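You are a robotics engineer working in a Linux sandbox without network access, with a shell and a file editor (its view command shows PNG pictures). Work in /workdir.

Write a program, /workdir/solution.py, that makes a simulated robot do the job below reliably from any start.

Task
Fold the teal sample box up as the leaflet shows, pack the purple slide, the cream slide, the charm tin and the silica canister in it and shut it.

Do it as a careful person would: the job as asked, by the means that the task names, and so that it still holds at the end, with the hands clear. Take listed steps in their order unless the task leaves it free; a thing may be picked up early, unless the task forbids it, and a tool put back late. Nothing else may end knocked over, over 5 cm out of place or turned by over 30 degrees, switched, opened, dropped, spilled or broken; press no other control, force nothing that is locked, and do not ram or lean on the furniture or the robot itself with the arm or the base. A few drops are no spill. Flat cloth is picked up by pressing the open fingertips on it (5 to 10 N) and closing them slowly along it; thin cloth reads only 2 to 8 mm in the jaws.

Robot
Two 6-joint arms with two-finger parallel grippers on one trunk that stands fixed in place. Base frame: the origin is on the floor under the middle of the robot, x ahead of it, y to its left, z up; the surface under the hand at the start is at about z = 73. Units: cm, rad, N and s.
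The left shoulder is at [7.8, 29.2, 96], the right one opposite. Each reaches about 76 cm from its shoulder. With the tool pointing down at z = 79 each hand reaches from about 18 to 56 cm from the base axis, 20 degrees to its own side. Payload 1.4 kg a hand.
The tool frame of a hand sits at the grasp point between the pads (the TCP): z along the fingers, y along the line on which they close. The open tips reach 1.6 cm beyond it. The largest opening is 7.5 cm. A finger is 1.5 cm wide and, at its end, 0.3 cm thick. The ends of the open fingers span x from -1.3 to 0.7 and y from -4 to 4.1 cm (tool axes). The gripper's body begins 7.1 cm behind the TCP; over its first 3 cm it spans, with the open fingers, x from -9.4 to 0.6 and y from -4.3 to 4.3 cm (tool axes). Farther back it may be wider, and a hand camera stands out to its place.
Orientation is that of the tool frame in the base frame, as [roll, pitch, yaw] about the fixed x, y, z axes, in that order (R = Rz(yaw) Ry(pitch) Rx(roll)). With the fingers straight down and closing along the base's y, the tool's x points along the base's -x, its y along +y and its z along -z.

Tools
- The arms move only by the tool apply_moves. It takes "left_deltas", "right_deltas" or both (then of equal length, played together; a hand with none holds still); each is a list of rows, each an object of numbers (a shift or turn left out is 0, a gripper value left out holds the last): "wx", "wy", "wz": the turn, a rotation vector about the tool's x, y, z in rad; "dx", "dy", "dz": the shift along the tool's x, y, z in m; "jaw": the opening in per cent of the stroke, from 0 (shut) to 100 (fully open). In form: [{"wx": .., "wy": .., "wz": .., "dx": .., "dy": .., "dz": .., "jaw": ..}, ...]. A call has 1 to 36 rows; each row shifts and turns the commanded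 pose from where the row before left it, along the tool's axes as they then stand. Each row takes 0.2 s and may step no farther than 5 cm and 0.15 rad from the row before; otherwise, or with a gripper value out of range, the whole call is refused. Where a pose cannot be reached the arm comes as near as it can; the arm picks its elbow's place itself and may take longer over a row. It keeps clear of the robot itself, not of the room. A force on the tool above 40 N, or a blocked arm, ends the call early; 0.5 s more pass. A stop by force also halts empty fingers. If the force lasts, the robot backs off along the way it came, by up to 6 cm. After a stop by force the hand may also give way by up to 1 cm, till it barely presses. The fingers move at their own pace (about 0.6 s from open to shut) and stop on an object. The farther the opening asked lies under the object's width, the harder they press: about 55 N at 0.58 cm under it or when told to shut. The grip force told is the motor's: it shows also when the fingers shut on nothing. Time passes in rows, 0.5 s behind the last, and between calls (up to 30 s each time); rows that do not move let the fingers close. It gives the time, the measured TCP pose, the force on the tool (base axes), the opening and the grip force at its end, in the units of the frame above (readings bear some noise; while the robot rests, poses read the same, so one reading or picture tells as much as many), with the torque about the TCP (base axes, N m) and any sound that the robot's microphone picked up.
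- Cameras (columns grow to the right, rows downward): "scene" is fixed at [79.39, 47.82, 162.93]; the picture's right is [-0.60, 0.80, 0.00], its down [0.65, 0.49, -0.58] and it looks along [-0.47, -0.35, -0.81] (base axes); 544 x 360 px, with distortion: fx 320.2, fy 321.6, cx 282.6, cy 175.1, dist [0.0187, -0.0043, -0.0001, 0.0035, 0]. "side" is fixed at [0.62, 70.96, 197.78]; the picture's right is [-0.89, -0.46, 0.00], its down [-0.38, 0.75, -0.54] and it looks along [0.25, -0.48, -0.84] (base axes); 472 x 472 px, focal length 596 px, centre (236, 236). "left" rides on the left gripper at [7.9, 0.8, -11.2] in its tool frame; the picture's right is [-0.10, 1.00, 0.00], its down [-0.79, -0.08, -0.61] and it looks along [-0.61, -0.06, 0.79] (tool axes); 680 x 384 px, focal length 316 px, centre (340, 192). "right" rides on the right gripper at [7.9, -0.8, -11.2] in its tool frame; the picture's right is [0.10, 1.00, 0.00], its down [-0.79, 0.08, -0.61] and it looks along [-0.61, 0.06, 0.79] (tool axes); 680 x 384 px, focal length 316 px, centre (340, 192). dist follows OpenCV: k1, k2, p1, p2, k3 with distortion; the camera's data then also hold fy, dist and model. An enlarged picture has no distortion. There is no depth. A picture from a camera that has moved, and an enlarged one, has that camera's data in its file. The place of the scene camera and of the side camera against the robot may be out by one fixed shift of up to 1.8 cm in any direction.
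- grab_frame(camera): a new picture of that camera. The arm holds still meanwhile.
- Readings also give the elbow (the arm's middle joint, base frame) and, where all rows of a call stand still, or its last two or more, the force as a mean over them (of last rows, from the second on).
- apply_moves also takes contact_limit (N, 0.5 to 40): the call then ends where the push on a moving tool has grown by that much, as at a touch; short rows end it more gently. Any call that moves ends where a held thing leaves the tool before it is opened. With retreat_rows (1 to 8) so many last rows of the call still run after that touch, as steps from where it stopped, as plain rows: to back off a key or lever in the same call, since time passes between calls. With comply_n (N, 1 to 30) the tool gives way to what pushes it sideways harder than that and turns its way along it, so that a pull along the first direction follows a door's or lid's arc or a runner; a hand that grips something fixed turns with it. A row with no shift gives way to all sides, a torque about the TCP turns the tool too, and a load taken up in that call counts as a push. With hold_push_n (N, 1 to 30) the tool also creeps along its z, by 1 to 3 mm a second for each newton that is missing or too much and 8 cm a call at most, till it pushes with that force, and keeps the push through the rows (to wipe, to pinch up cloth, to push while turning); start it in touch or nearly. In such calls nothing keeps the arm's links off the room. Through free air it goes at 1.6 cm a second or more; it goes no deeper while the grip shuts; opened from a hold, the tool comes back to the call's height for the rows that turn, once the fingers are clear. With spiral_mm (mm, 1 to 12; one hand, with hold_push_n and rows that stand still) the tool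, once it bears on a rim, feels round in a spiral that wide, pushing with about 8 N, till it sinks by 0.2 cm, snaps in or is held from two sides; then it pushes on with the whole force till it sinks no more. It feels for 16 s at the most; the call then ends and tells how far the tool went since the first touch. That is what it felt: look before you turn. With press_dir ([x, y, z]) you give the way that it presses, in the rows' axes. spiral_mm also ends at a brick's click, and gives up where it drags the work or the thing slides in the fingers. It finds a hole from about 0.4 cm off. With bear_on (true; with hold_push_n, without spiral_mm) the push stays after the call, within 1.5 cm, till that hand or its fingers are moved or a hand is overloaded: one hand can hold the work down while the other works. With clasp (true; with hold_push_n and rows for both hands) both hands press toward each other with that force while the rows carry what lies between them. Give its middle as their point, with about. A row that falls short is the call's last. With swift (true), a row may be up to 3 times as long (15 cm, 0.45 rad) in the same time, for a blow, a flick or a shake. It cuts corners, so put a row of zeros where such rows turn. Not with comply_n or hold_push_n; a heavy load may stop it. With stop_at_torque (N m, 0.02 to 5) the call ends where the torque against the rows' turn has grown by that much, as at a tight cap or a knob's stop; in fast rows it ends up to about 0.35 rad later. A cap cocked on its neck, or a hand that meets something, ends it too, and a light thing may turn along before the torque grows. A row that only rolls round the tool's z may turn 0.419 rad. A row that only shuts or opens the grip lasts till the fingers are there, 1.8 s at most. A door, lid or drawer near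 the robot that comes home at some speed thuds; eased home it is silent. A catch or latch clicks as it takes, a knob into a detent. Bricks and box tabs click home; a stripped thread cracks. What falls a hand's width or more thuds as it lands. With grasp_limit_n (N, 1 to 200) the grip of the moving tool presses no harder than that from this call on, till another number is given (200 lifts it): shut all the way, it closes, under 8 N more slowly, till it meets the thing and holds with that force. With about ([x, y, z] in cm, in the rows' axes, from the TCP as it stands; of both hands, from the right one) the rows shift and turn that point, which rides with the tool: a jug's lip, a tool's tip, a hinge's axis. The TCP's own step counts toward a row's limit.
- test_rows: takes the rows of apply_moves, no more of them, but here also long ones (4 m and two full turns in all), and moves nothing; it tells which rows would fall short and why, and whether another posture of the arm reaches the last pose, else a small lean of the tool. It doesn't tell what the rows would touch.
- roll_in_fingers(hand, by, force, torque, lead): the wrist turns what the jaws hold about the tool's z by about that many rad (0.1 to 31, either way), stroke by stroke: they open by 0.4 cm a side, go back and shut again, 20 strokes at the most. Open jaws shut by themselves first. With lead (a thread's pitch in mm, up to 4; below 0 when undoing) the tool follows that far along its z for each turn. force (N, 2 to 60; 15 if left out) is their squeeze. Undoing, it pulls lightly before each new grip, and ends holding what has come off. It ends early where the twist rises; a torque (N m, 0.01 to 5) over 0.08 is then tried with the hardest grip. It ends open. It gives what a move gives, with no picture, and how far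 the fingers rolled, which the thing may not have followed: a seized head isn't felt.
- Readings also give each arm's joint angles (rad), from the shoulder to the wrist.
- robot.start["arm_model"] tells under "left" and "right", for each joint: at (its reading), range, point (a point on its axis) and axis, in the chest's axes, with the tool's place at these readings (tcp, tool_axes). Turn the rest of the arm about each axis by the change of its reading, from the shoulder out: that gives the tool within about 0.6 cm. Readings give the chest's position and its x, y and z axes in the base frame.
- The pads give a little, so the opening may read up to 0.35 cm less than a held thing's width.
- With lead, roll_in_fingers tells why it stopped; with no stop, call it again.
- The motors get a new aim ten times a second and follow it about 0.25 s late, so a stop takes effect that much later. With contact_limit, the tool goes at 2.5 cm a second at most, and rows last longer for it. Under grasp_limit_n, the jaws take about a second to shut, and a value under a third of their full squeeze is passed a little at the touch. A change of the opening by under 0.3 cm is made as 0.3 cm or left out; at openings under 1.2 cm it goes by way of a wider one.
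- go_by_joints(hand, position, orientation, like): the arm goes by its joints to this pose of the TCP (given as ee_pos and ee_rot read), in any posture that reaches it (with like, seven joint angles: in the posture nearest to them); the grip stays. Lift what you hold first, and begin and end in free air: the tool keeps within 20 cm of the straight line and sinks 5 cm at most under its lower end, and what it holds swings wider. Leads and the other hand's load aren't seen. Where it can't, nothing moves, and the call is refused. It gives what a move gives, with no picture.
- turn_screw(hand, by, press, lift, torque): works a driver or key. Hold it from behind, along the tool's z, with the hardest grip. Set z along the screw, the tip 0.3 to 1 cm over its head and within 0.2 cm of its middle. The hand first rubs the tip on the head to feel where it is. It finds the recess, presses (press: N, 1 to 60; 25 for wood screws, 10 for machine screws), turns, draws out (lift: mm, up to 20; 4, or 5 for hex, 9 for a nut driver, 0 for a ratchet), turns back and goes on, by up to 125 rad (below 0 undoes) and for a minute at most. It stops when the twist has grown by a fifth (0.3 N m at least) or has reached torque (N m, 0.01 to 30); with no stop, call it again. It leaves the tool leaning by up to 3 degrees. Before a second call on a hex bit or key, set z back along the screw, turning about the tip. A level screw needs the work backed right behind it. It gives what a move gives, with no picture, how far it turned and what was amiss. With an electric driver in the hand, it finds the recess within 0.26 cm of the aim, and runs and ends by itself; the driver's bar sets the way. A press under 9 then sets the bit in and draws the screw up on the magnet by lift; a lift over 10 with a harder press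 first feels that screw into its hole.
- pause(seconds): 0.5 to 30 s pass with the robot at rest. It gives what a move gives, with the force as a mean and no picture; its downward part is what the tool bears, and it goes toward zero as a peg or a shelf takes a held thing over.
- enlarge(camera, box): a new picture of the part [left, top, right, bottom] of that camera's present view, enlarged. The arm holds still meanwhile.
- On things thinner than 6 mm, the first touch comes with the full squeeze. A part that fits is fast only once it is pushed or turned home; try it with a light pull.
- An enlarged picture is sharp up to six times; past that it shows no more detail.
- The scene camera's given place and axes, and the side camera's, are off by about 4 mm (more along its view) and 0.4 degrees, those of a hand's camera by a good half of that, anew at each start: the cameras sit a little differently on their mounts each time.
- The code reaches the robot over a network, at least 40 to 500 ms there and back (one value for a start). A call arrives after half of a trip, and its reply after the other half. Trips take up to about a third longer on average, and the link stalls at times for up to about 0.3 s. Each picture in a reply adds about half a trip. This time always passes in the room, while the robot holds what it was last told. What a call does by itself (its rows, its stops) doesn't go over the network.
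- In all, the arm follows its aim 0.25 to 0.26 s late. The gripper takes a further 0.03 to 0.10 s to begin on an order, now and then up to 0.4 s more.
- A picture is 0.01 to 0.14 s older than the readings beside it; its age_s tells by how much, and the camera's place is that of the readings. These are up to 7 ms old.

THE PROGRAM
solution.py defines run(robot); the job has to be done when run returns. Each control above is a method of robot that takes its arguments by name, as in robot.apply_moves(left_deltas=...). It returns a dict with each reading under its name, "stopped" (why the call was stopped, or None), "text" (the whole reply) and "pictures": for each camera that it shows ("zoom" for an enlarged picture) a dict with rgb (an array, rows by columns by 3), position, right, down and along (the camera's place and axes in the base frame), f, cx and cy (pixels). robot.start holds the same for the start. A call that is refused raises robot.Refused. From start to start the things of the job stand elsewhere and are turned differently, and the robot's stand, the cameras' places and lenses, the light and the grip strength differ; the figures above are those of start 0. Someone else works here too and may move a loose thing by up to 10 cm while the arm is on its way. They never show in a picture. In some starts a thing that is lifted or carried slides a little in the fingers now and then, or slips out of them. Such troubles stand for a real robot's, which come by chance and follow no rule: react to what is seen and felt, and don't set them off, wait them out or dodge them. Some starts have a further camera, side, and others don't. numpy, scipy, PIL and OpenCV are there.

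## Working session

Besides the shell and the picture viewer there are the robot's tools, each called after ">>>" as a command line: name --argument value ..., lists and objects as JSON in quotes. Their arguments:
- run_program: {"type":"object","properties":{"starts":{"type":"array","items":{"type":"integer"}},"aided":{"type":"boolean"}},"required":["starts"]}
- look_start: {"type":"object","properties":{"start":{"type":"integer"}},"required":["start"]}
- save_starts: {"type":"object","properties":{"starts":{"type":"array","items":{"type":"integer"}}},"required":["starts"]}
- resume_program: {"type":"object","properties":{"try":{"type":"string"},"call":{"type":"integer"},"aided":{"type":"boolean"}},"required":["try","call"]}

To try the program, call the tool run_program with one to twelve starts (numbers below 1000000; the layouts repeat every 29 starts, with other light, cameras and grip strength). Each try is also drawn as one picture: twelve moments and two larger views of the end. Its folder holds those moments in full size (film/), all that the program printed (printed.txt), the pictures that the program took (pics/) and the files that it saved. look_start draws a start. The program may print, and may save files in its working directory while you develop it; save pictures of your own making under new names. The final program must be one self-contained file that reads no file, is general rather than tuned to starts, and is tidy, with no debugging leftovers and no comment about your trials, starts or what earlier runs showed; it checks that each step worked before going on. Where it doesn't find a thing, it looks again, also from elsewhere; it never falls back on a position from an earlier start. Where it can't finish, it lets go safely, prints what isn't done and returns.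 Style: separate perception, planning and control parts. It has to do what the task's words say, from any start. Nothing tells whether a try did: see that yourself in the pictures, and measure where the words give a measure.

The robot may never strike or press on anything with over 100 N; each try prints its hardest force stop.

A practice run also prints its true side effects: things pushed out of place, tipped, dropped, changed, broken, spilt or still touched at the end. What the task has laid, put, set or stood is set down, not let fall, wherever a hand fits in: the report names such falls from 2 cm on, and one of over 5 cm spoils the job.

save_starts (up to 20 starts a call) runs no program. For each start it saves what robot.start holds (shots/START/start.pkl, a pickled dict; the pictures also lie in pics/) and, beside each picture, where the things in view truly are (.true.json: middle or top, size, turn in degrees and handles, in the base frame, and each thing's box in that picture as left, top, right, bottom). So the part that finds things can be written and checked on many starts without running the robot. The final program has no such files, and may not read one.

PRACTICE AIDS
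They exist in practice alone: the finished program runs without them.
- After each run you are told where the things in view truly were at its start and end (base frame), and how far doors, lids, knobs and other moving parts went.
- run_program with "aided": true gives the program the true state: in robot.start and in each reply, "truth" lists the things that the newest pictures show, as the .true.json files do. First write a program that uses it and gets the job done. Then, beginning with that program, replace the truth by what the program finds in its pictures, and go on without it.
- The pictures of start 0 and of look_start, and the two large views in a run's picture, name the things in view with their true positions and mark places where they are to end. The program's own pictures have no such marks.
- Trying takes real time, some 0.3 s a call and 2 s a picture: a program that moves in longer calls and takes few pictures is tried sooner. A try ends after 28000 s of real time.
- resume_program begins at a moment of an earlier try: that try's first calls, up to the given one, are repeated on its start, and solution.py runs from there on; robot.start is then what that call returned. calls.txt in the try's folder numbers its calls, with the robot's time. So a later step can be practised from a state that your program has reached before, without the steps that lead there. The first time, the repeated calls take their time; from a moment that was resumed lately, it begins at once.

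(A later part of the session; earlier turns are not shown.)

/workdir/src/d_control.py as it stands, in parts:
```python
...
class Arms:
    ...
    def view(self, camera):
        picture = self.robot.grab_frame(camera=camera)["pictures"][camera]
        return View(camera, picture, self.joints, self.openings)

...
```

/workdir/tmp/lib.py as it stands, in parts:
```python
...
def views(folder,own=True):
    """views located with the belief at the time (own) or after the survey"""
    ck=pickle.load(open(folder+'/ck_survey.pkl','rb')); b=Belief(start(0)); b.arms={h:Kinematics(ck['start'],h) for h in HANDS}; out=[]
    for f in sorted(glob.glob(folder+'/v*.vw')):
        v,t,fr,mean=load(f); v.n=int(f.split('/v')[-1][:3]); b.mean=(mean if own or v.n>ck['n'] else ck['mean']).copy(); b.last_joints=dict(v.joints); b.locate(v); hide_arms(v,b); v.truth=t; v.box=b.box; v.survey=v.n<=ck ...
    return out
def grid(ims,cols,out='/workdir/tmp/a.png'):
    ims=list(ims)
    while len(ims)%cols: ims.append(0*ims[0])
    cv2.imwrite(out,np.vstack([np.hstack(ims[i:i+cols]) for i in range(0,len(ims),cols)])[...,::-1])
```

```bash
cd /workdir && cat src/d_control.py src/e_task.py && echo ------- && cat dev/src_ctx7/e_task.py && echo ------ && cat dev/dbg.py dev/mock.py && cat mk.sh
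```

```text
# ======================================================================================================
# Control
# ======================================================================================================

MOST_ROWS = 36


def row_between(A, B):
    step = inverse(A) @ B
    values = (*step[:3, 3] / 100, *turn_vector(step[:3, :3]))
    return dict(zip(("dx", "dy", "dz", "wx", "wy", "wz"), map(float, values)))


def legs(starts, goals, pace):
    """For each hand the poses from its start to its goal, in as many even steps as the slowest needs."""
    gaps = [gap(starts[hand], goals[hand]) for hand in goals]
    count = max(math.ceil(max(distance / pace, angle / min(0.145, 0.04 * pace), 1)) for distance, angle in gaps)
    return [{hand: between(starts[hand], goals[hand], (i + 1) / count) for hand in goals} for i in range(count)]


class Stopped(Exception):
    """A move ended early."""


class Arms:
    """Turns aims into rows, and keeps track of what is commanded and what is read."""

    def __init__(self, robot, belief):
        self.robot, self.belief = robot, belief
        self.grips = dict.fromkeys(HANDS, FULL_GRIP)
        self.carrying = dict.fromkeys(HANDS, False)
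        self.take(robot.start)
        self.commands = dict(self.poses)
        self.told_openings = dict(self.openings)

    def take(self, reading):
        self.reading = reading
        self.poses = {hand: read_pose(reading, hand) for hand in HANDS}
        self.joints = {hand: self.belief.arms[hand].solve(self.poses[hand])[0] for hand in HANDS}
        self.openings = {hand: reading[hand + "_gripper_width"] for hand in HANDS}

    def tool(self, hand):
        """Where the tool truly is."""
        return self.belief.arms[hand].tool(self.belief.actual(hand, self.joints[hand]))

    def view(self, camera):
        picture = self.robot.grab_frame(camera=camera)["pictures"][camera]
        return View(camera, picture, self.joints, self.openings)

    def trailing(self, hand, aim):
        """How far the tool trails an aim along its push, and how far one more newton would bring it."""
        arm, way = self.belief.arms[hand], unit(aim.push)
        joints = self.belief.actual(hand, self.joints[hand])
        levers = arm.torques(joints, aim.at, way)
        tool = arm.tool(joints - LINK_GIVE * arm.torques(joints, aim.at, aim.push))
        return (moved(aim.pose, aim.at) - moved(tool, aim.at)) @ way, 100 * levers ** 2 @ (MOTOR_GIVE + LINK_GIVE)

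    def follow(self, hand, aims):
        """Takes the aims in turn; at those that are felt, the push is fitted to what the card needs."""
        extra, batch = 0.0, []
        for aim in aims:
            if not (aim.feel and np.any(aim.push)):
                batch.append(aim)
            else:
                planned = np.linalg.norm(aim.push)
                aim = replace(aim, push=max(planned + extra, 0.1) * unit(aim.push))
                self.pass_through({hand: batch + [aim]})
                lag, give = self.trailing(hand, aim)
                extra, batch = np.clip(extra + 0.7 * lag / give, -0.8 * planned, 8), []
        if batch:
            self.pass_through({hand: batch})

    def pass_through(self, aims):
        """Takes the hands through equally long lists of aims, in step; the first hand's set pace and grip."""
        goals = {hand: self.belief.arms[hand].tool(commanded_joints(self.belief, hand, aims[hand])[0]) for hand in aims}
        for grip, leading in itertools.groupby(enumerate(next(iter(aims.values()))), lambda item: item[1].grip):
            path, last = [], self.commands
            for i, aim in leading:
                goal, openings = {hand: goals[hand][i] for hand in aims}, {hand: aims[hand][i].opening for hand in aims}
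                path += [(poses, openings) for poses in legs(last, goal, aim.pace) + [goal] * aim.wait]
                last = goal
            self.play(path, grip)

    def play(self, path, grip):
        """Plays a path of (poses, openings). Card that slides out of the fingers does not end it.

        A stop makes both arms go slack, so a hand that holds the box down has to lean on it anew.
        """
        while path:
            wanted = dict(self.commands)
            why = self.send(path[:MOST_ROWS], grip)
            if not why:
                path = path[MOST_ROWS:]
                continue
            row = re.search(r"row (\d+)", why)
            if "left the tool" not in why or not row or any(self.carrying[hand] for hand in path[0][0]):
                raise Stopped(why)
            path = path[min(int(row.group(1)), len(path) - 1):]
            for goals in ({hand: wanted[hand] for hand in HANDS if hand not in path[0][0]}, path[0][0]):
                if goals:
                    self.send([(poses, self.told_openings | path[0][1]) for poses in legs(self.commands, goals, 3)], None)

    def send(self, path, grip):
        """One call of the robot; returns why it ended early, if it did."""
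        arguments = {}
        for hand in path[0][0]:
            rows = arguments[hand + "_deltas"] = []
            for poses, openings in path:
                rows.append(row_between(self.commands[hand], poses[hand]))
                if len(rows) == 1 or openings[hand] != self.told_openings[hand]:
                    rows[-1]["jaw"] = float(np.clip(100 * openings[hand] / FULL_OPENING, 0, 100))
                self.commands[hand], self.told_openings[hand] = poses[hand], openings[hand]
            if grip not in (None, self.grips[hand]):
                arguments["grasp_limit_n"] = self.grips[hand] = grip
        self.take(self.robot.apply_moves(**arguments))
        why = self.reading["stopped"] or ("out of reach" if "out of reach" in self.reading["text"] else None)
        if why:
            self.commands = dict(self.poses)
        return why

    def travel(self, hand, poses, aim):
        """Takes a hand through free air to an aim."""
        aims = [Aim(T, aim.opening, pace=4, grip=aim.grip) for T in poses]
        self.follow(hand, aims[:-1] + [replace(aim, pace=2.5, wait=2)])
        distance, angle = gap(self.commands[hand], self.poses[hand])
        if distance > 0.6 or angle > 0.025:
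            self.commands[hand] = self.poses[hand]
            self.follow(hand, [replace(aim, wait=2)])

    def allows(self, paths):
        """Asks the robot whether the hands can take these poses, one hand after the other."""
        total = sum(len(path) for path in paths.values())
        rows, done = {}, 0
        for hand, path in paths.items():
            poses = [self.commands[hand], *path]
            moves = [row_between(a, b) for a, b in zip(poses, poses[1:])]
            rows[hand + "_deltas"] = [{"dx": 0.0}] * done + moves + [{"dx": 0.0}] * (total - done - len(moves))
            done += len(moves)
        reply = self.robot.test_rows(**rows)
        return not any("fall short" in key for key in reply)


# ======================================================================================================
# The task
# ======================================================================================================

SIDES = dict(zip(HANDS, (1, -1)))
PARKED = {hand: pose((30, 36 * s, 98), tool_axes(-EZ, -EX)) for hand, s in SIDES.items()}
OVERLOOKS = [((30, 14, 102), (0.15, 0, -1), (-1, 0, 0)), ((44, 16, 104), (0.45, -0.35, -1), (0.3, 1, 0)),
             ((36, 8, 90), (0.2, -0.3, -1), (-1, -0.6, 0)), ((46, 26, 104), (0.5, 0.2, -1), (-0.2, -1, 0)),
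             ((50, 34, 98), (0.4, 0, -1), (-1, 0, 0)), ((30, 36, 98), (0, 0, -1), (-1, 0, 0))]


class Job:
    def __init__(self, robot):
        self.belief = Belief(robot.start)
        self.arms = Arms(robot, self.belief)
        self.obstacles = np.zeros((0, 3))

    @property
    def box(self):
        return self.belief.box

    def look(self, hand, anywhere=False):
        self.view = self.arms.view(hand)
        return self.belief.update(self.view, anywhere)

    def route(self, hand, start, goal):
        idle = Aim(self.arms.tool(other(hand)), self.arms.openings[other(hand)])
        return route(self.belief.arms[hand], start, goal, np.vstack([self.box.cloud(), self.obstacles, hand_points(idle)]))

    def go(self, hand, aim):
        self.arms.travel(hand, self.route(hand, self.arms.tool(hand), aim.pose), aim)

    def park(self, hand):
        if gap(self.arms.tool(hand), PARKED[hand])[0] > 3:
            self.go(hand, Aim(PARKED[hand], FULL_OPENING))

    def survey(self):
        """Finds the blank, and learns the arms' errors from it."""
        views, found = [], False
        for hand, side in SIDES.items():
            self.park(other(hand))
            for place, fingers, camera in np.array(OVERLOOKS) * (1, side, 1):
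                self.go(hand, Aim(pose(place, tool_axes(fingers, camera)), FULL_OPENING))
                found = bool(self.look(hand, not found)) or found
                views.append(self.view)
        return views

    def path(self, stroke, most, back=True):
        """The poses of a stroke, with the way there and back, thinned out."""
        hand = stroke.hand
        there = self.route(hand, self.arms.tool(hand), stroke.aims[0].pose)[:-1]
        home = self.route(hand, stroke.aims[-1].pose, PARKED[hand]) if back else []
        aims = [Aim(T, 0) for T in there] + stroke.aims + [Aim(T, 0) for T in home]
        poses = self.belief.arms[hand].tool(commanded_joints(self.belief, hand, aims)[0])
        return list(poses[np.unique(np.linspace(0, len(poses) - 1, most).round().astype(int))])

    def choose(self, strokes):
        for stroke in ranked(self.belief, strokes, self.obstacles, 12):
            self.park(other(stroke.hand))
            if self.arms.allows({stroke.hand: self.path(stroke, 30)}):
                return stroke
        raise Unfinished("no way to reach")
-------


# ======================================================================================================
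# The task
# ======================================================================================================

PARKED = {hand: pose((30, 36 * s, 96), tool_axes(-EZ, -EX)) for hand, s in zip(HANDS, (1, -1))}


class Job:
    def __init__(self, robot):
        self.belief = Belief(robot.start)
        self.arms = Arms(robot, self.belief)
        self.obstacles = np.zeros((0, 3))

    @property
    def box(self):
        return self.belief.box

    def look(self, camera):
        return self.belief.update(self.arms.view(camera))

    def park(self, hand):
        if gap(self.arms.tool(hand), PARKED[hand])[0] > 3:
            self.arms.travel(hand, Aim(PARKED[hand], self.arms.told_openings[hand]))

    def path(self, stroke, most, back=True):
        """The poses of a stroke, with the way there and back, thinned out."""
        hand = stroke.hand
        there = self.arms.route(hand, self.arms.tool(hand), stroke.aims[0].pose)[:-1]
        home = self.arms.route(hand, stroke.aims[-1].pose, PARKED[hand]) if back else []
        aims = [Aim(T, 0) for T in there] + stroke.aims + [Aim(T, 0) for T in home]
        poses = self.belief.arms[hand].tool(commanded_joints(self.belief, hand, aims)[0])
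        return list(poses[np.unique(np.linspace(0, len(poses) - 1, most).round().astype(int))])

    def choose(self, strokes):
        for stroke in ranked(self.belief, strokes, self.obstacles)[:8]:
            self.park(other(stroke.hand))
            if self.arms.allows({stroke.hand: self.path(stroke, 30)}):
                return stroke
        raise Unfinished("no way to reach")

    def choose_held(self, strokes, holding):
        """A stroke, and a hold of the other hand that leaves room for it."""
        box, pairs = self.box, []
        strokes = ranked(self.belief, strokes, self.obstacles, 20)
        for hand in {stroke.hand for stroke in strokes}:
            holds = ranked(self.belief, holding(box, other(hand)), self.obstacles, 150)
            for stroke in (stroke for stroke in strokes if stroke.hand == hand and holds):
                swept = np.vstack([aim.box.cloud(without=holds[0].touches) for aim in stroke.aims[::3]])
                for hold in holds:
                    pressing = replace(hold, joints=hold.joints[-1:])
                    room = arm_room(self.belief, stroke, pressing)
                    if room > -1:
                        lever = np.linalg.norm(hold.aims[-1].pose[:2, 3] - stroke.aims[2].pose[:2, 3])
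                        pairs.append((stroke.merit + hold.merit + comfort(room, 7) - lever / 100, stroke, hold, swept))
        for hand in HANDS:
            self.park(hand)
        tried = 0
        for merit, stroke, hold, swept in sorted(pairs, key=lambda pair: -pair[0]):
            if (clearance(replace(hold, aims=hold.aims[-1:]), swept) > 0.4
                    and hand_room(stroke, hand_points(hold.aims[-1])) > 2):
                if self.arms.allows({hold.hand: self.path(hold, 8, False), stroke.hand: self.path(stroke, 28)}):
                    return stroke, hold
                tried += 1
                if tried > 25:
                    break
        raise Unfinished("no way to reach with both hands")

    def begin(self, stroke, planned_at):
        """Takes a hand to its stroke, looks once more, and returns the aims moved to where the box is."""
        self.arms.travel(stroke.hand, stroke.aims[0])
        self.look(stroke.hand)
        change = self.box.place @ inverse(planned_at)
        return [replace(aim, pose=change @ aim.pose, push=change[:3, :3] @ aim.push) for aim in stroke.aims]

    def make(self, strokes):
        place = self.box.place
        stroke = self.choose(strokes)
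        self.arms.follow(stroke.hand, self.begin(stroke, place))
        return stroke

    def make_held(self, strokes, holding):
        place = self.box.place
        stroke, hold = self.choose_held(strokes, holding)
        pinning = self.begin(hold, place)
        self.arms.follow(hold.hand, pinning)
        self.arms.follow(stroke.hand, self.begin(stroke, place))
        self.park(stroke.hand)
        self.arms.follow(hold.hand, pinning[-2::-1])
        return stroke, hold
------


# ---------------------------------------------------------------- development only
import pickle, sys, time, os, traceback
np.set_printoptions(precision=2, suppress=True, linewidth=200)
TRUE_NAMES={'front':'front wall','top':'wall top','inner':'inner wall','back':'back wall','lid':'lid','flap':'lid flap','side+':'right side','side-':'left side','front ear+':'right front ear','front ear-':'left front ear','back ear+':'right back ear','back ear-':'left back ear','wing+':'right lid wing','wing-':'left lid wing'}
def short(n): return ''.join(w[0] for w in n[:-1].split())+n[-1] if n[-1] in '+-' else n
def f1(v): return '['+' '.join(f'{x:.1f}' for x in v)+']'
def f2(v): return '['+' '.join(f'{x:.2f}' for x in v)+']'
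MUTE=set()
class Spy:
    """wraps the robot: counts calls, keeps the truth, logs"""
    def __init__(s,robot,n=0):
        s.r=robot; s.start=robot.start; s.n=n; s.truth={}; s.fresh=set(); s.log=open('log.txt','w'); s.see(robot.start); s.Refused=robot.Refused; s.views=[]; s.mute=MUTE
    def see(s,r):
        if r.get('truth'):
            t={t['name'].replace('teal sample box','').strip() or 'box':t for t in r['truth']}; s.truth.update(t); s.fresh=set(t)
    def __getattr__(s,name):
        def call(**kw):
            r=getattr(s.r,name)(**kw); s.n+=1; s.see(r)
            if name=='test_rows': s.log.write(f"{s.n} test {[ (k,v[:150]) for k,v in r.items() if 'short' in k]}\n")
            elif name!='grab_frame' and name!='enlarge':
                snd=[l for l in r['text'].split('\n') if 'sound' in l.lower() or 'heard' in l.lower() or 'click' in l.lower()]
                s.log.write(f"{s.n} {name} {[k for k in kw]} {r['stopped']} {snd} {s.line()}\n")
                if snd or r['stopped']: print('   call',s.n,r['stopped'],snd)
                if 'out of reach' in r['text']: print('   call',s.n,[l[:400] for l in r['text'].split('\n') if 'out of reach' in l])
            s.log.flush(); return r
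        return call
    def angles(s): return {k:s.truth[v]['now'] for k,v in TRUE_NAMES.items() if v in s.truth}
    def place(s): b=s.truth['box']; return [b['centre'][0],b['centre'][1],b['yaw']]
    def line(s):
        if 'box' not in s.truth: return ''
        b=s.truth['box']
        return f1(s.place())+(f" t{b['tilt']}" if b['tilt'] else '')+' '+' '.join(f"{short(k)}={a:.0f}"+('' if TRUE_NAMES[k] in s.fresh else '?') for k,a in s.angles().items() if abs(a)>0.5 and k not in s.mute)
def cheat(belief,spy):
    belief.forget(belief.slots['place'],(.04,.04,.3),spy.place()); belief.expect(spy.angles(),0.5)
def drawn(view,box,k=1):
    im=cv2.resize(view.rgb,None,fx=k,fy=k,interpolation=cv2.INTER_CUBIC)
    for c in cv2.findContours(view.hidden,cv2.RETR_LIST,cv2.CHAIN_APPROX_SIMPLE)[0]: cv2.polylines(im,[c*k],True,(90,90,255),1)
    for n,p in PANELS.items():
        X=moved(box.frames[n],lifted(p.outline,CARD/2))
        for a,b in zip(X,np.roll(X,-1,0)):
            if view.local(a)[2]>2 and view.local(b)[2]>2:
                cv2.line(im,*[tuple(int(t) for t in np.round(((view.pixels(q)+.5)*k-.5)*8)) for q in(a,b)],(255,255,0),1,cv2.LINE_AA,3)
    return im
def save_png(name,im): cv2.imwrite(name,im[...,::-1])
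def dump_state(spy,belief,arms,name,extra=None):
    st={k:v for k,v in spy.start.items() if k!='pictures'}
    pickle.dump(dict(n=spy.n,start=st,mean=belief.mean,cov=belief.cov,last=belief.last_joints,cmd=arms.commands,told=arms.told_openings,grips=arms.grips,reading={k:v for k,v in arms.reading.items() if k!='pictures'},truth=spy.truth,extra=extra),open(f'ck_{name}.pkl','wb'))
    print(f'CK {name} call {spy.n}')
def load_state(robot,path):
    d=pickle.load(open(path,'rb')); spy=Spy(robot,d['n']); spy.start=d['start']; spy.truth=d['truth']|spy.truth
    belief=Belief(d['start']); belief.mean,belief.cov,belief.last_joints=d['mean'],d['cov'],d['last']
    arms=Arms(spy,belief); arms.take(d['reading']); arms.commands,arms.told_openings,arms.grips=d['cmd'],d['told'],d['grips']
    return spy,belief,arms,d['extra']
def desc(s,box=None):
    T=s.aims[min(2,len(s.aims)-1)].pose
    if box: T=inverse(box.place)@T
    return f"{s.hand} m={s.merit:.2f} p={f1(T[:3,3])} z={f2(T[:3,2])} x={f2(T[:3,0])}"
class DevJob(Job):
    """takes the box from the truth"""
    def setup(s,robot,ck=None):
        s.obstacles=np.zeros((0,3))
        if ck: s.spy,s.belief,s.arms,s.extra=load_state(robot,ck)
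        else:
            s.spy=Spy(robot); Job.__init__(s,s.spy)
        return s
    def look(s,hand,*a,**k):
        fit=Job.look(s,hand,*a,**k); v=s.view
        e=s.belief['place']-s.spy.place() if 'box' in s.spy.truth else np.zeros(3); e[2]=wrapped(e[2])
        t=s.spy.angles(); bad=' '.join(f"{short(n)}{s.box.angles[n]:.0f}/{t[n]:.0f}" for n in t if TRUE_NAMES[n] in s.spy.fresh and abs(t[n]-s.box.angles[n])>3)
        s.spy.log.write(f"{s.spy.n} LOOK {hand} {fit.share() if fit else -1:.2f} n{fit.fitting.sum() if fit else 0} err{f1(e)} {bad}\n")
        cv2.imwrite(f'v{s.spy.n:03d}_{hand}.jpg',drawn(v,s.box)[...,::-1])
        pickle.dump((v.camera,v.told,v.focal,v.centre,v.rgb,v.joints,v.openings,s.spy.truth,s.spy.fresh,s.belief.mean),open(f'v{s.spy.n:03d}_{hand}.vw','wb'))
        return fit
    def sync(s,tag=''):
        s.spy.grab_frame(camera='scene'); print(tag,s.spy.n,s.spy.line())
    def ck(s,name): dump_state(s.spy,s.belief,s.arms,name)
    def say(s,tag,h):
        M=inverse(s.box.place)@s.arms.tool(h); w=s.arms.openings[h]; r=s.arms.reading
        print(tag,*[f1(moved(M,(-.45,sg*w/2,1.6))) for sg in(1,-1)],'w',w,'F',np.round(s.box.place[:3,:3].T@r.get(h+'_mean force',r[h+'_ft_force']),0),s.spy.line())
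def devjob(robot,ck=None): return DevJob.__new__(DevJob).setup(robot,ck)
_take=Arms.take
def _logged_take(s,r):
    _take(s,r)
    if hasattr(s,'commands') and isinstance(s.robot,Spy):
        s.robot.log.write('      '+' | '.join(f"{h[0]} gap {gap(s.commands[h],s.poses[h])[0]:.1f} {np.degrees(gap(s.commands[h],s.poses[h])[1]):.0f}d F{f1(r.get(h+'_mean force',r[h+'_ft_force']))} w{s.openings[h]}" for h in HANDS)+'\n')
Arms.take=_logged_take
def stepwise(j,hand,aims,tag=''):
    for i,a in enumerate(aims):
        try: j.arms.follow(hand,[a])
        except Stopped as e: print('STOP',i,e); j.say(f'{tag}{i}',hand); return False
        j.say(f'{tag}{i} g{gap(j.arms.commands[hand],j.arms.poses[hand])[0]:.1f}',hand)
    return True
_trail=Arms.trailing
def _logged_trail(s,hand,aim):
    r=_trail(s,hand,aim); s.robot.log.write(f'      feel push {np.linalg.norm(aim.push):.1f} lag {r[0]:.2f} give {r[1]:.2f}\n'); return r
Arms.trailing=_logged_trail
def steps(j,st,aims,names):
    orig=j.arms.pass_through; k=[0]
    def pt(d):
        (hand,batch),=d.items()
        for a in batch:
            orig({hand:[a]}); t=j.spy.angles(); M=inverse(j.box.place)@j.arms.tool(hand); w=j.arms.openings[hand]
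            print(k[0],*[round(a.box.angles[n]) for n in names[:3]],'|',*[round(t[n]) for n in names],f1((moved(M,a.at)-moved(inverse(j.box.place)@a.pose,a.at))),f'w{w:.1f} G{j.arms.reading[hand+"_grasp_force"]:.0f} P{np.linalg.norm(a.push):.1f} g{gap(j.arms.commands[hand],j.arms.poses[hand])[0]:.1f}'); k[0]+=1
    j.arms.pass_through=pt
    try: j.arms.follow(st.hand,aims)
    finally: del j.arms.pass_through
def closeup(j,h,target,direction,dist,name,half=2.5):
    """puts the hand camera at dist from target looking along direction, saves an enlarged picture"""
    v=j.arms.view(h); cam=inverse(j.arms.poses[h])@v.told; d=unit(direction); best=None
    d0,dist0=d,dist
    for a,dv,dist in itertools.product(range(0,360,15),[np.zeros(3),*BALL*.25],(dist0,dist0+5)):
        d=unit(d0+dv); Rc=tool_axes(d,toward(a)); T=pose(target-d*dist,Rc)@inverse(cam); q,m=j.belief.arms[h].solve(T)
        if m<0.05: continue
        m=min(m,.2)-np.linalg.norm(dv)-dist/50; st=Stroke(h,[Aim(T,7.5,j.box)]); c=clearance(st,j.obstacles); z=hand_points(st.aims[0])[:,2].min()-TABLE
        if c>1.5 and z>1.5 and (best is None or m>best[0]): best=(m,T,dist)
    if best is None: print('no closeup',name); return
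    j.arms.travel(h,Aim(best[1],7.5)); v=j.arms.view(h); j.belief.locate(v); u=v.pixels(target); r=v.focal*half/best[2]
    z=j.spy.enlarge(camera=h,box=[int(u[0]-1.6*r),int(u[1]-r),int(u[0]+1.6*r),int(u[1]+r)]); save_png(name+'.png',z['pictures']['zoom']['rgb'])
def offjob(ck):
    d=pickle.load(open(ck,'rb')); j=Job.__new__(Job); j.belief=b=Belief(d['start']); b.mean,b.cov,b.last_joints=d['mean'],d['cov'],d['last']; j.obstacles=np.zeros((0,3))
    class A: allows=lambda s,p: True
    j.arms=A(); j.park=lambda h: None; j.path=lambda *a: None; return j
def why(j,strokes,n=6):
    out=[]
    for s in strokes:
        s.joints,m,strain=commanded_joints(j.belief,s.hand,s.aims)
        ms=j.belief.arms[s.hand].solve(np.array([a.pose for a in s.aims]))[1]
        cs=[clearance(replace(s,aims=[a]),j.obstacles) for a in s.aims] if m>0 else [-9]
        out.append((min(m,.05)+min(min(cs),.5)/100,f"{desc(s,j.box)} margin {m:.2f}@{ms.argmin()} strain {strain:.2f} clear {min(cs):.1f}@{np.argmin(cs)}"))
    for _,l in sorted(out,reverse=True)[:n]: print(l)
"""kinematic stub: python3 dev/mock.py START  runs solution.py's run() on it (no physics, no real pictures)"""
import sys,os,pickle,json,glob,time
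sys.path.insert(0,'/workdir/tmp'); from lay import truth
exec(open('/workdir/solution.py').read())
class Stub:
    class Refused(Exception): pass
    def __init__(s,n):
        s.start=pickle.load(open(f'/workdir/shots/{n}/start.pkl','rb')); s.start['truth']=list(truth(n).values())
        s.b=Belief(s.start); s.P={h:read_pose(s.start,h) for h in HANDS}; s.w=dict.fromkeys(HANDS,7.5); s.rows=0
    def reading(s):
        r={'stopped':None,'text':''}
        for h in HANDS: r|={h+'_ee_pos':s.P[h][:3,3],h+'_ee_rot':Rotation.from_matrix(s.P[h][:3,:3]).as_euler('xyz'),h+'_gripper_width':s.w[h],h+'_ft_force':np.zeros(3),h+'_grasp_force':0}
        return r
    def apply_moves(s,**k):
        for h in HANDS:
            rows=k.get(h+'_deltas') or []; assert len(rows)<=36; s.rows+=len(rows)
            for r in rows:
                d=np.array([r.get(x,0) for x in('dx','dy','dz')])*100; w=np.array([r.get(x,0) for x in('wx','wy','wz')])
                assert np.linalg.norm(d)<=5 and np.linalg.norm(w)<=.15,(d,w)
                s.P[h]=s.P[h]@pose(d,turned(w)); s.w[h]=r.get('jaw',s.w[h]/.075)*.075
                m=s.b.arms[h].solve(s.P[h])[1]
                if m<-0.005: print('MOCK out of reach',h,s.P[h][:3,3],m); return s.reading()|{'text':'out of reach'}
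        return s.reading()
    def test_rows(s,**k):
        assert all(len(v)<=36 for v in k.values()); return {}
    def pause(s,**k): return s.reading()
    def grab_frame(s,camera):
        p=dict(s.start['pictures'][camera])
        if camera in HANDS:
            T=s.P[camera]@s.b.cameras[camera]; p|=dict(position=T[:3,3],right=T[:3,0],down=T[:3,1],along=T[:3,2])
        return {'pictures':{camera:p,'zoom':p}}
    def enlarge(s,camera,box): return s.grab_frame(camera)
class Any:
    fitting=np.ones(99)
    def share(s): return 1
    def shows(s,n): return True
def mock_look(s,hand,anywhere=False):
    s.view=s.arms.view(hand); s.belief.locate(s.view)
    if anywhere: s.belief.forget(s.belief.slots['place'],(.1,.1,.1),s.spy.place())
    s.belief.expect(s.box.angles,.5)
    return Any()
DevJob.look=mock_look
if os.path.exists('/workdir/dev/mock_more.py'): exec(open('/workdir/dev/mock_more.py').read())
os.makedirs('/workdir/tmp/mock',exist_ok=True); os.chdir('/workdir/tmp/mock')
for n in map(int,sys.argv[1:]):
    t=time.time(); r=Stub(n); LAYOUT=n; run(r); print('mock',n,'rows',r.rows,f'{time.time()-t:.0f}s')
#!/bin/bash
cd /workdir; cat src/[a-z]_*.py ${1:+dev/dbg.py} "$@" > solution.py; python3 -m py_compile solution.py
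```

```bash
cd /workdir; ls dev tmp | head -120; cat tmp/lib.py; cat tmp/p2.py
```

```text
dev:
all.py
base.py
c_planning_old.py
dbg.py
kin.py
lg.py
mock.py
model.py
mont.py
see.py
src_ctx7
x0.py
x1.py
x2.py
x3.py
x4.py
x5.py
x6.py
x7.py
xp.py
y1.py
y2.py

tmp:
a.png
blank.png
c.py
c2.py
c3.py
c4.py
cal.pkl
f.py
g.py
gd.py
k.py
k2.py
lay.py
lib.py
ls.py
m.py
mock
p1.py
p2.py
p3.py
p4.py
r.py
r1.py
r2.py
r3.py
s-1.png
s1.png
t1.py
t2.py
t3.py
t4.py
top.py
vw.py
import sys,glob,pickle,time
exec(''.join(open(f).read() for f in sorted(glob.glob('/workdir/src/[a-z]_*.py'))+['/workdir/dev/dbg.py']))
def start(s): return pickle.load(open(f'/workdir/shots/{s}/start.pkl','rb'))
sys.path.insert(0,'/workdir/tmp'); from lay import truth as true_things
def load(f):
    cam,told,focal,centre,rgb,joints,openings,truth,fresh,mean=pickle.load(open(f,'rb'))
    v=View(cam,dict(rgb=rgb,f=focal,cx=centre[0]+.5,cy=centre[1]+.5,position=told[:3,3],right=told[:3,0],down=told[:3,1],along=told[:3,2]),joints,openings)
    return v,truth,fresh,mean
def views(folder,own=True):
    """views located with the belief at the time (own) or after the survey"""
    ck=pickle.load(open(folder+'/ck_survey.pkl','rb')); b=Belief(start(0)); b.arms={h:Kinematics(ck['start'],h) for h in HANDS}; out=[]
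    for f in sorted(glob.glob(folder+'/v*.vw')):
        v,t,fr,mean=load(f); v.n=int(f.split('/v')[-1][:3]); b.mean=(mean if own or v.n>ck['n'] else ck['mean']).copy(); b.last_joints=dict(v.joints); b.locate(v); hide_arms(v,b); v.truth=t; v.box=b.box; v.survey=v.n<=ck['n']; out.append(v)
    return out
def grid(ims,cols,out='/workdir/tmp/a.png'):
    ims=list(ims)
    while len(ims)%cols: ims.append(0*ims[0])
    cv2.imwrite(out,np.vstack([np.hstack(ims[i:i+cols]) for i in range(0,len(ims),cols)])[...,::-1])
exec(open('/workdir/tmp/lib.py').read())
ims=[]
for s in (11,18,24):
    vs=[v for v in views(f'/workdir/runs/083_start{s}',False) if v.survey]
    k=3; X,Y=np.meshgrid(np.arange(100,5,-1/k),np.arange(75,-75,-1/k),indexing='ij'); P=np.stack([X,Y,0*X+73],-1)
    st=[]
    for v in vs:
        px=v.pixels(P); im=sampled(v.rgb,px).astype(float); ok=v.shows(P,0)&(sampled(v.hidden,px)==0)&(unit(v.pose[:3,3]-P)[...,2]>.45); im[~ok]=np.nan; st.append(im)
    st=np.array(st); ims.append(np.nan_to_num(np.nanmedian(st,0)).astype(np.uint8))
    c=np.log((st[...,0]+4)/(st[...,1]+4)); d=np.log((st[...,2]+4)/(st[...,1]+4))
    ims.append(np.clip(np.nan_to_num(np.stack([np.nanmedian(c,0)*400,np.nanmedian(-d,0)*400,np.isfinite(c).sum(0)*25],-1)),0,255).astype(np.uint8))
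    tab=(c>.12)&(d<-.1); ims.append(np.nan_to_num(np.stack([tab.sum(0)/np.isfinite(c).sum(0)*255,tab.any(0)*255,tab.any(0)*0],-1)).astype(np.uint8))
    print(s,[(f"{np.percentile(c[i][tab[i]],[3,50,97])}",f"{np.percentile(d[i][tab[i]],[3,50,97])}") for i in (0,1,6,7)])
grid(ims,3)
```

```bash
cd /workdir && cat tmp/lay.py; python3 tmp/lay.py 2>/dev/null | head -40; cat dev/y1.py; python3 tmp/p2.py >/dev/null 2>&1
```

```text
import json,glob
def truth(s):
    T={}
    for f in glob.glob(f'/workdir/shots/{s}/pics/*.true.json'):
        d=json.load(open(f))
        for t in (d if isinstance(d,list) else d.get('things',d.get('truth',[]))): T[t['name']]=t
    return T
if __name__=='__main__':
  for s in range(29):
    T=truth(s)
    if s==0: print(T['purple slide'])
    def g(n):
        t=T.get(n)
        return '-' if not t else f"{t['centre'][0]:.0f},{t['centre'][1]:.0f}"+(f",{t['yaw']%360:.0f}" if n[-1] in 'xet' else '')
    print(s,*[g(n) for n in ('teal sample box','purple slide','cream slide','charm tin','silica canister')],*[k+' '+g(k) for k in T if 'teal sample' not in k and k not in('purple slide','cream slide','charm tin','silica canister')],sep=' | ')
{'name': 'purple slide', 'centre': [32.5, 32.4, 75.2], 'size': [5.3, 13.4, 4.4], 'yaw': -51.0, 'tilt': 0, 'foot_top_z': [73.0, 77.4], 'box': [529, 0, 611, 36]}
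0 | 37,2,170 | 32,32,309 | 55,38,337 | 29,-47 | 32,-41
1 | 41,5,161 | 39,36,276 | 63,37,307 | 32,-32 | 56,-42
2 | 41,3,144 | 34,33,213 | 54,34,83 | 46,-38 | 41,-39
3 | 34,-11,26 | 32,28,69 | 52,25,314 | 25,-34 | 43,-41
4 | 41,6,181 | 29,45,252 | 52,45,34 | 27,-26 | 43,-37
5 | 44,-3,166 | 30,23,188 | 51,32,211 | 54,-52 | 42,-45
6 | 47,8,198 | 39,40,136 | 63,40,214 | 48,-36 | 34,-19
7 | 52,8,160 | 67,48,278 | 45,39,104 | 68,-30 | 55,-36
8 | 46,-3,190 | 39,29,152 | 70,30,342 | 34,-37 | 55,-44
9 | 50,12,172 | 38,38,344 | 56,45,353 | 54,-27 | 32,-27
10 | 49,5,149 | 50,50,180 | 69,48,176 | 50,-29 | 57,-26 | gift tray 50,75
11 | 50,10,158 | 47,49,26 | 71,46,228 | 67,-7 | 73,-11
12 | 43,-16,196 | 49,26,306 | 63,20,352 | 53,-53 | 32,-40
13 | 43,0,146 | 30,49,136 | 51,32,277 | 56,-22 | 42,-40
14 | 45,4,216 | 49,43,207 | 61,32,192 | 50,-34 | 44,-32
15 | 43,-6,143 | 40,36,128 | 58,33,350 | 49,-48 | 50,-36
16 | 43,-5,166 | 46,32,298 | 59,22,276 | 50,-43 | 36,-48 | gift tray 50,60 | folded teal t-shirt 56,60,269
17 | 45,16,146 | 45,52,338 | 69,39,110 | 34,-21 | 51,-26
18 | 50,-9,343 | 35,34,193 | 46,30,161 | 58,-43 | 48,-43 | gift tray 45,55 | folded teal t-shirt 51,55,269
19 | 49,12,188 | 40,42,119 | 65,37,326 | 62,-25 | 47,-27
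20 | 50,6,153 | 42,38,296 | 63,42,7 | 34,-34 | 46,-41 | gift tray 50,65
21 | 45,-2,185 | 35,26,13 | 51,40,122 | 42,-44 | 39,-39
22 | 32,10,6 | 30,54,112 | 53,50,173 | 45,-24 | 51,-33
23 | 43,-4,168 | 38,28,36 | 57,30,48 | 42,-46 | 68,-43
24 | 50,-12,162 | 41,22,32 | 75,26,168 | 41,-54 | 33,-47
25 | 35,13,201 | 30,44,254 | 48,43,189 | 33,-34 | 44,-30
26 | 44,-6,160 | 34,39,349 | 60,36,349 | 52,-47 | 58,-25 | gift tray 45,65 | folded teal t-shirt 51,65,269
27 | 46,-3,176 | 39,28,3 | 67,31,253 | 48,-53 | 49,-46
28 | 49,6,162 | 73,24,136 | 74,37,87 | 49,-32 | 62,-36 | gift tray 50,65
ITEMS=('purple slide','cream slide','charm tin','silica canister')
def run(robot):
    j=devjob(robot); j.survey(); j.ck('survey')
    print([l.split(' ',2)[2].strip() for l in open('log.txt') if 'LOOK' in l])
    for n in ITEMS:
        c=np.array(j.spy.truth[n]['centre']); pts=c+BALL*(5 if 'slide' in n else 2)
        st=j.choose(viewing_strokes(j.belief,j.box,pts,j.box.cloud()[::30],(20,26),lambda d:3*d[:,2]))
        j.go(st.hand,st.aims[0]); j.look(st.hand)
        if 'slide' in n:
            u=j.view.pixels(c); z=j.spy.enlarge(camera=st.hand,box=[int(max(0,u[0]-150)),0,int(min(680,u[0]+150)),200]); save_png(n[:4]+'.png',z['pictures']['zoom']['rgb'])
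```

View /workdir/start0/pics/000_scene.png

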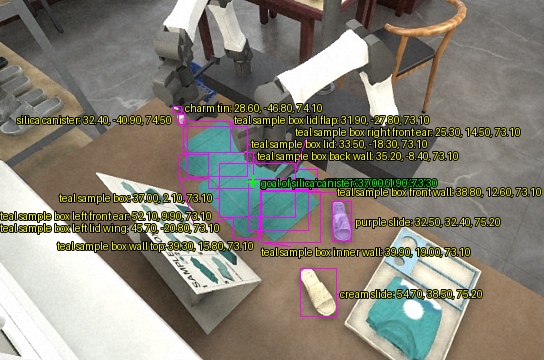

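View /workdir/tmp/a.png

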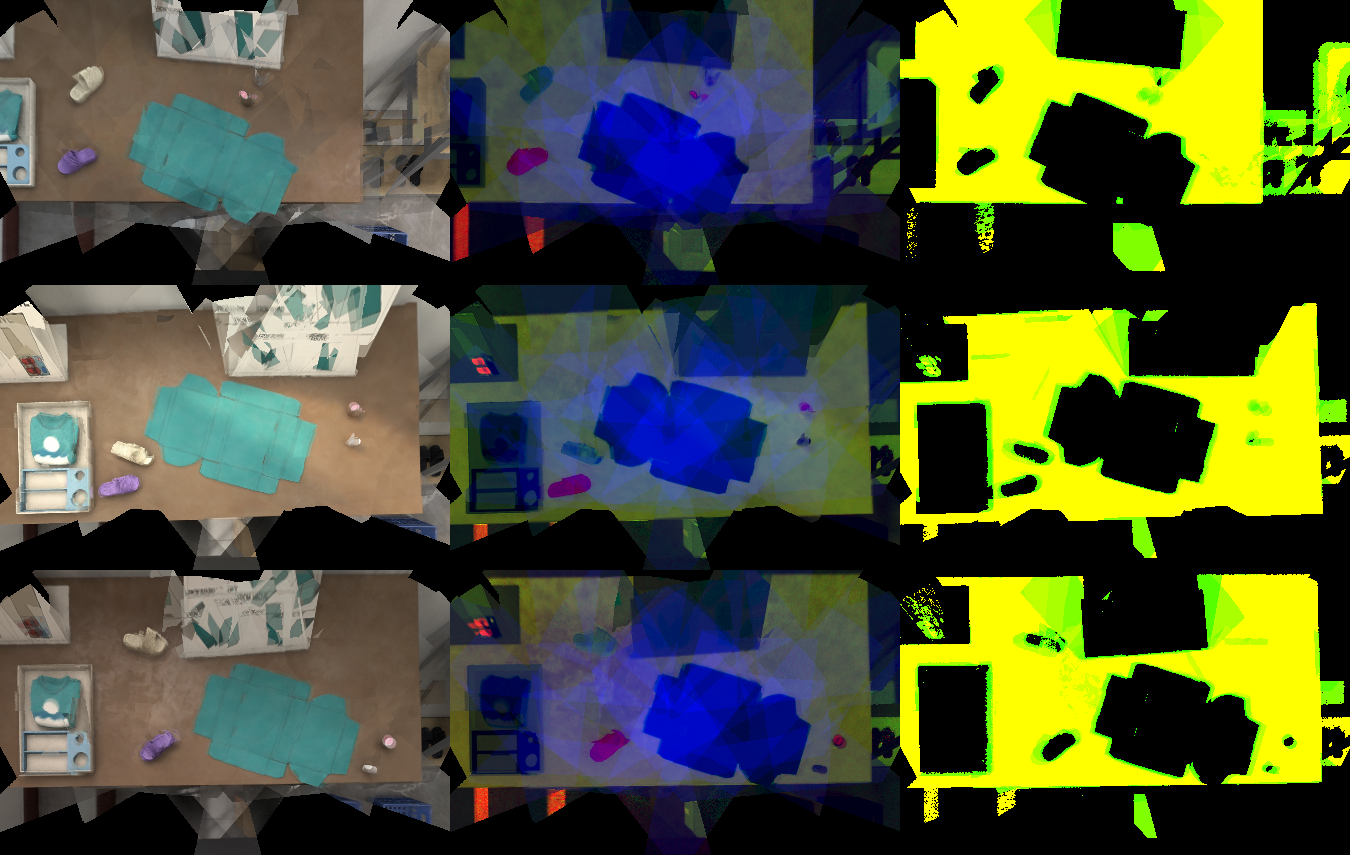

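```bash
cd /workdir && cat > tmp/q1.py <<'EOF'
exec(open('/workdir/tmp/lib.py').read())
def shades(view):
    red, green, blue = np.moveaxis(np.log(cv2.GaussianBlur(view.rgb.astype(np.float32), (0, 0), 1) + 4), -1, 0)
    shade = np.dstack([red - green, blue - green, green])
    brown = (abs(shade[..., :2] - (0.21, -0.23)) < 0.12).all(-1) & (view.hidden == 0)
    shade -= np.median(shade[brown], 0) if brown.any() else (0.21, -0.23, 4.7)
    bare = ((abs(shade) < (0.06, 0.07, 0.6)).all(-1) & (view.hidden == 0)).astype(np.float32)[..., None]
    def wide(im): return cv2.resize(cv2.GaussianBlur(cv2.resize(im,None,fx=1/8,fy=1/8,interpolation=cv2.INTER_AREA),(0,0),6),view.rgb.shape[1::-1])
    shade -= wide(shade*bare)/(wide(bare)[...,None]+0.02)
    return shade
def classes(view):
    c,d,g=np.moveaxis(shades(view),-1,0)
    bare=(abs(c)<.065)&(abs(d)<.085)&(g<.3)
    purple=(d>.42)&(c>-.25)&(g<.45)
    cream=(c<-.05)&(c>-.25)&(d<.13)&(d>-.12)&(g>0.0)&~bare
    white=(c<-.08)&(c>-.3)&(d>=.13)&(d<.4)&(g>.15)
    pink=(c>-.08)&(d>=.17)&(d<.42)&(g>.2)
    im=np.zeros(view.rgb.shape,np.uint8)
    for m,col in((bare,(90,60,30)),(purple,(160,0,255)),(cream,(255,255,0)),(white,(255,255,255)),(pink,(255,0,0))): im[m]=col
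    im[view.hidden>0]//=3
    return im
if __name__=='__main__':
  ims=[]
  for s in (11,18,24):
    for v in views(f'/workdir/runs/083_start{s}'):
        if not v.survey:
            k=classes(v); ims+= [v.rgb[:200,190:490],k[:200,190:490]]
  grid(ims,4)
EOF
python3 tmp/q1.py
```

```text
(no output)
```

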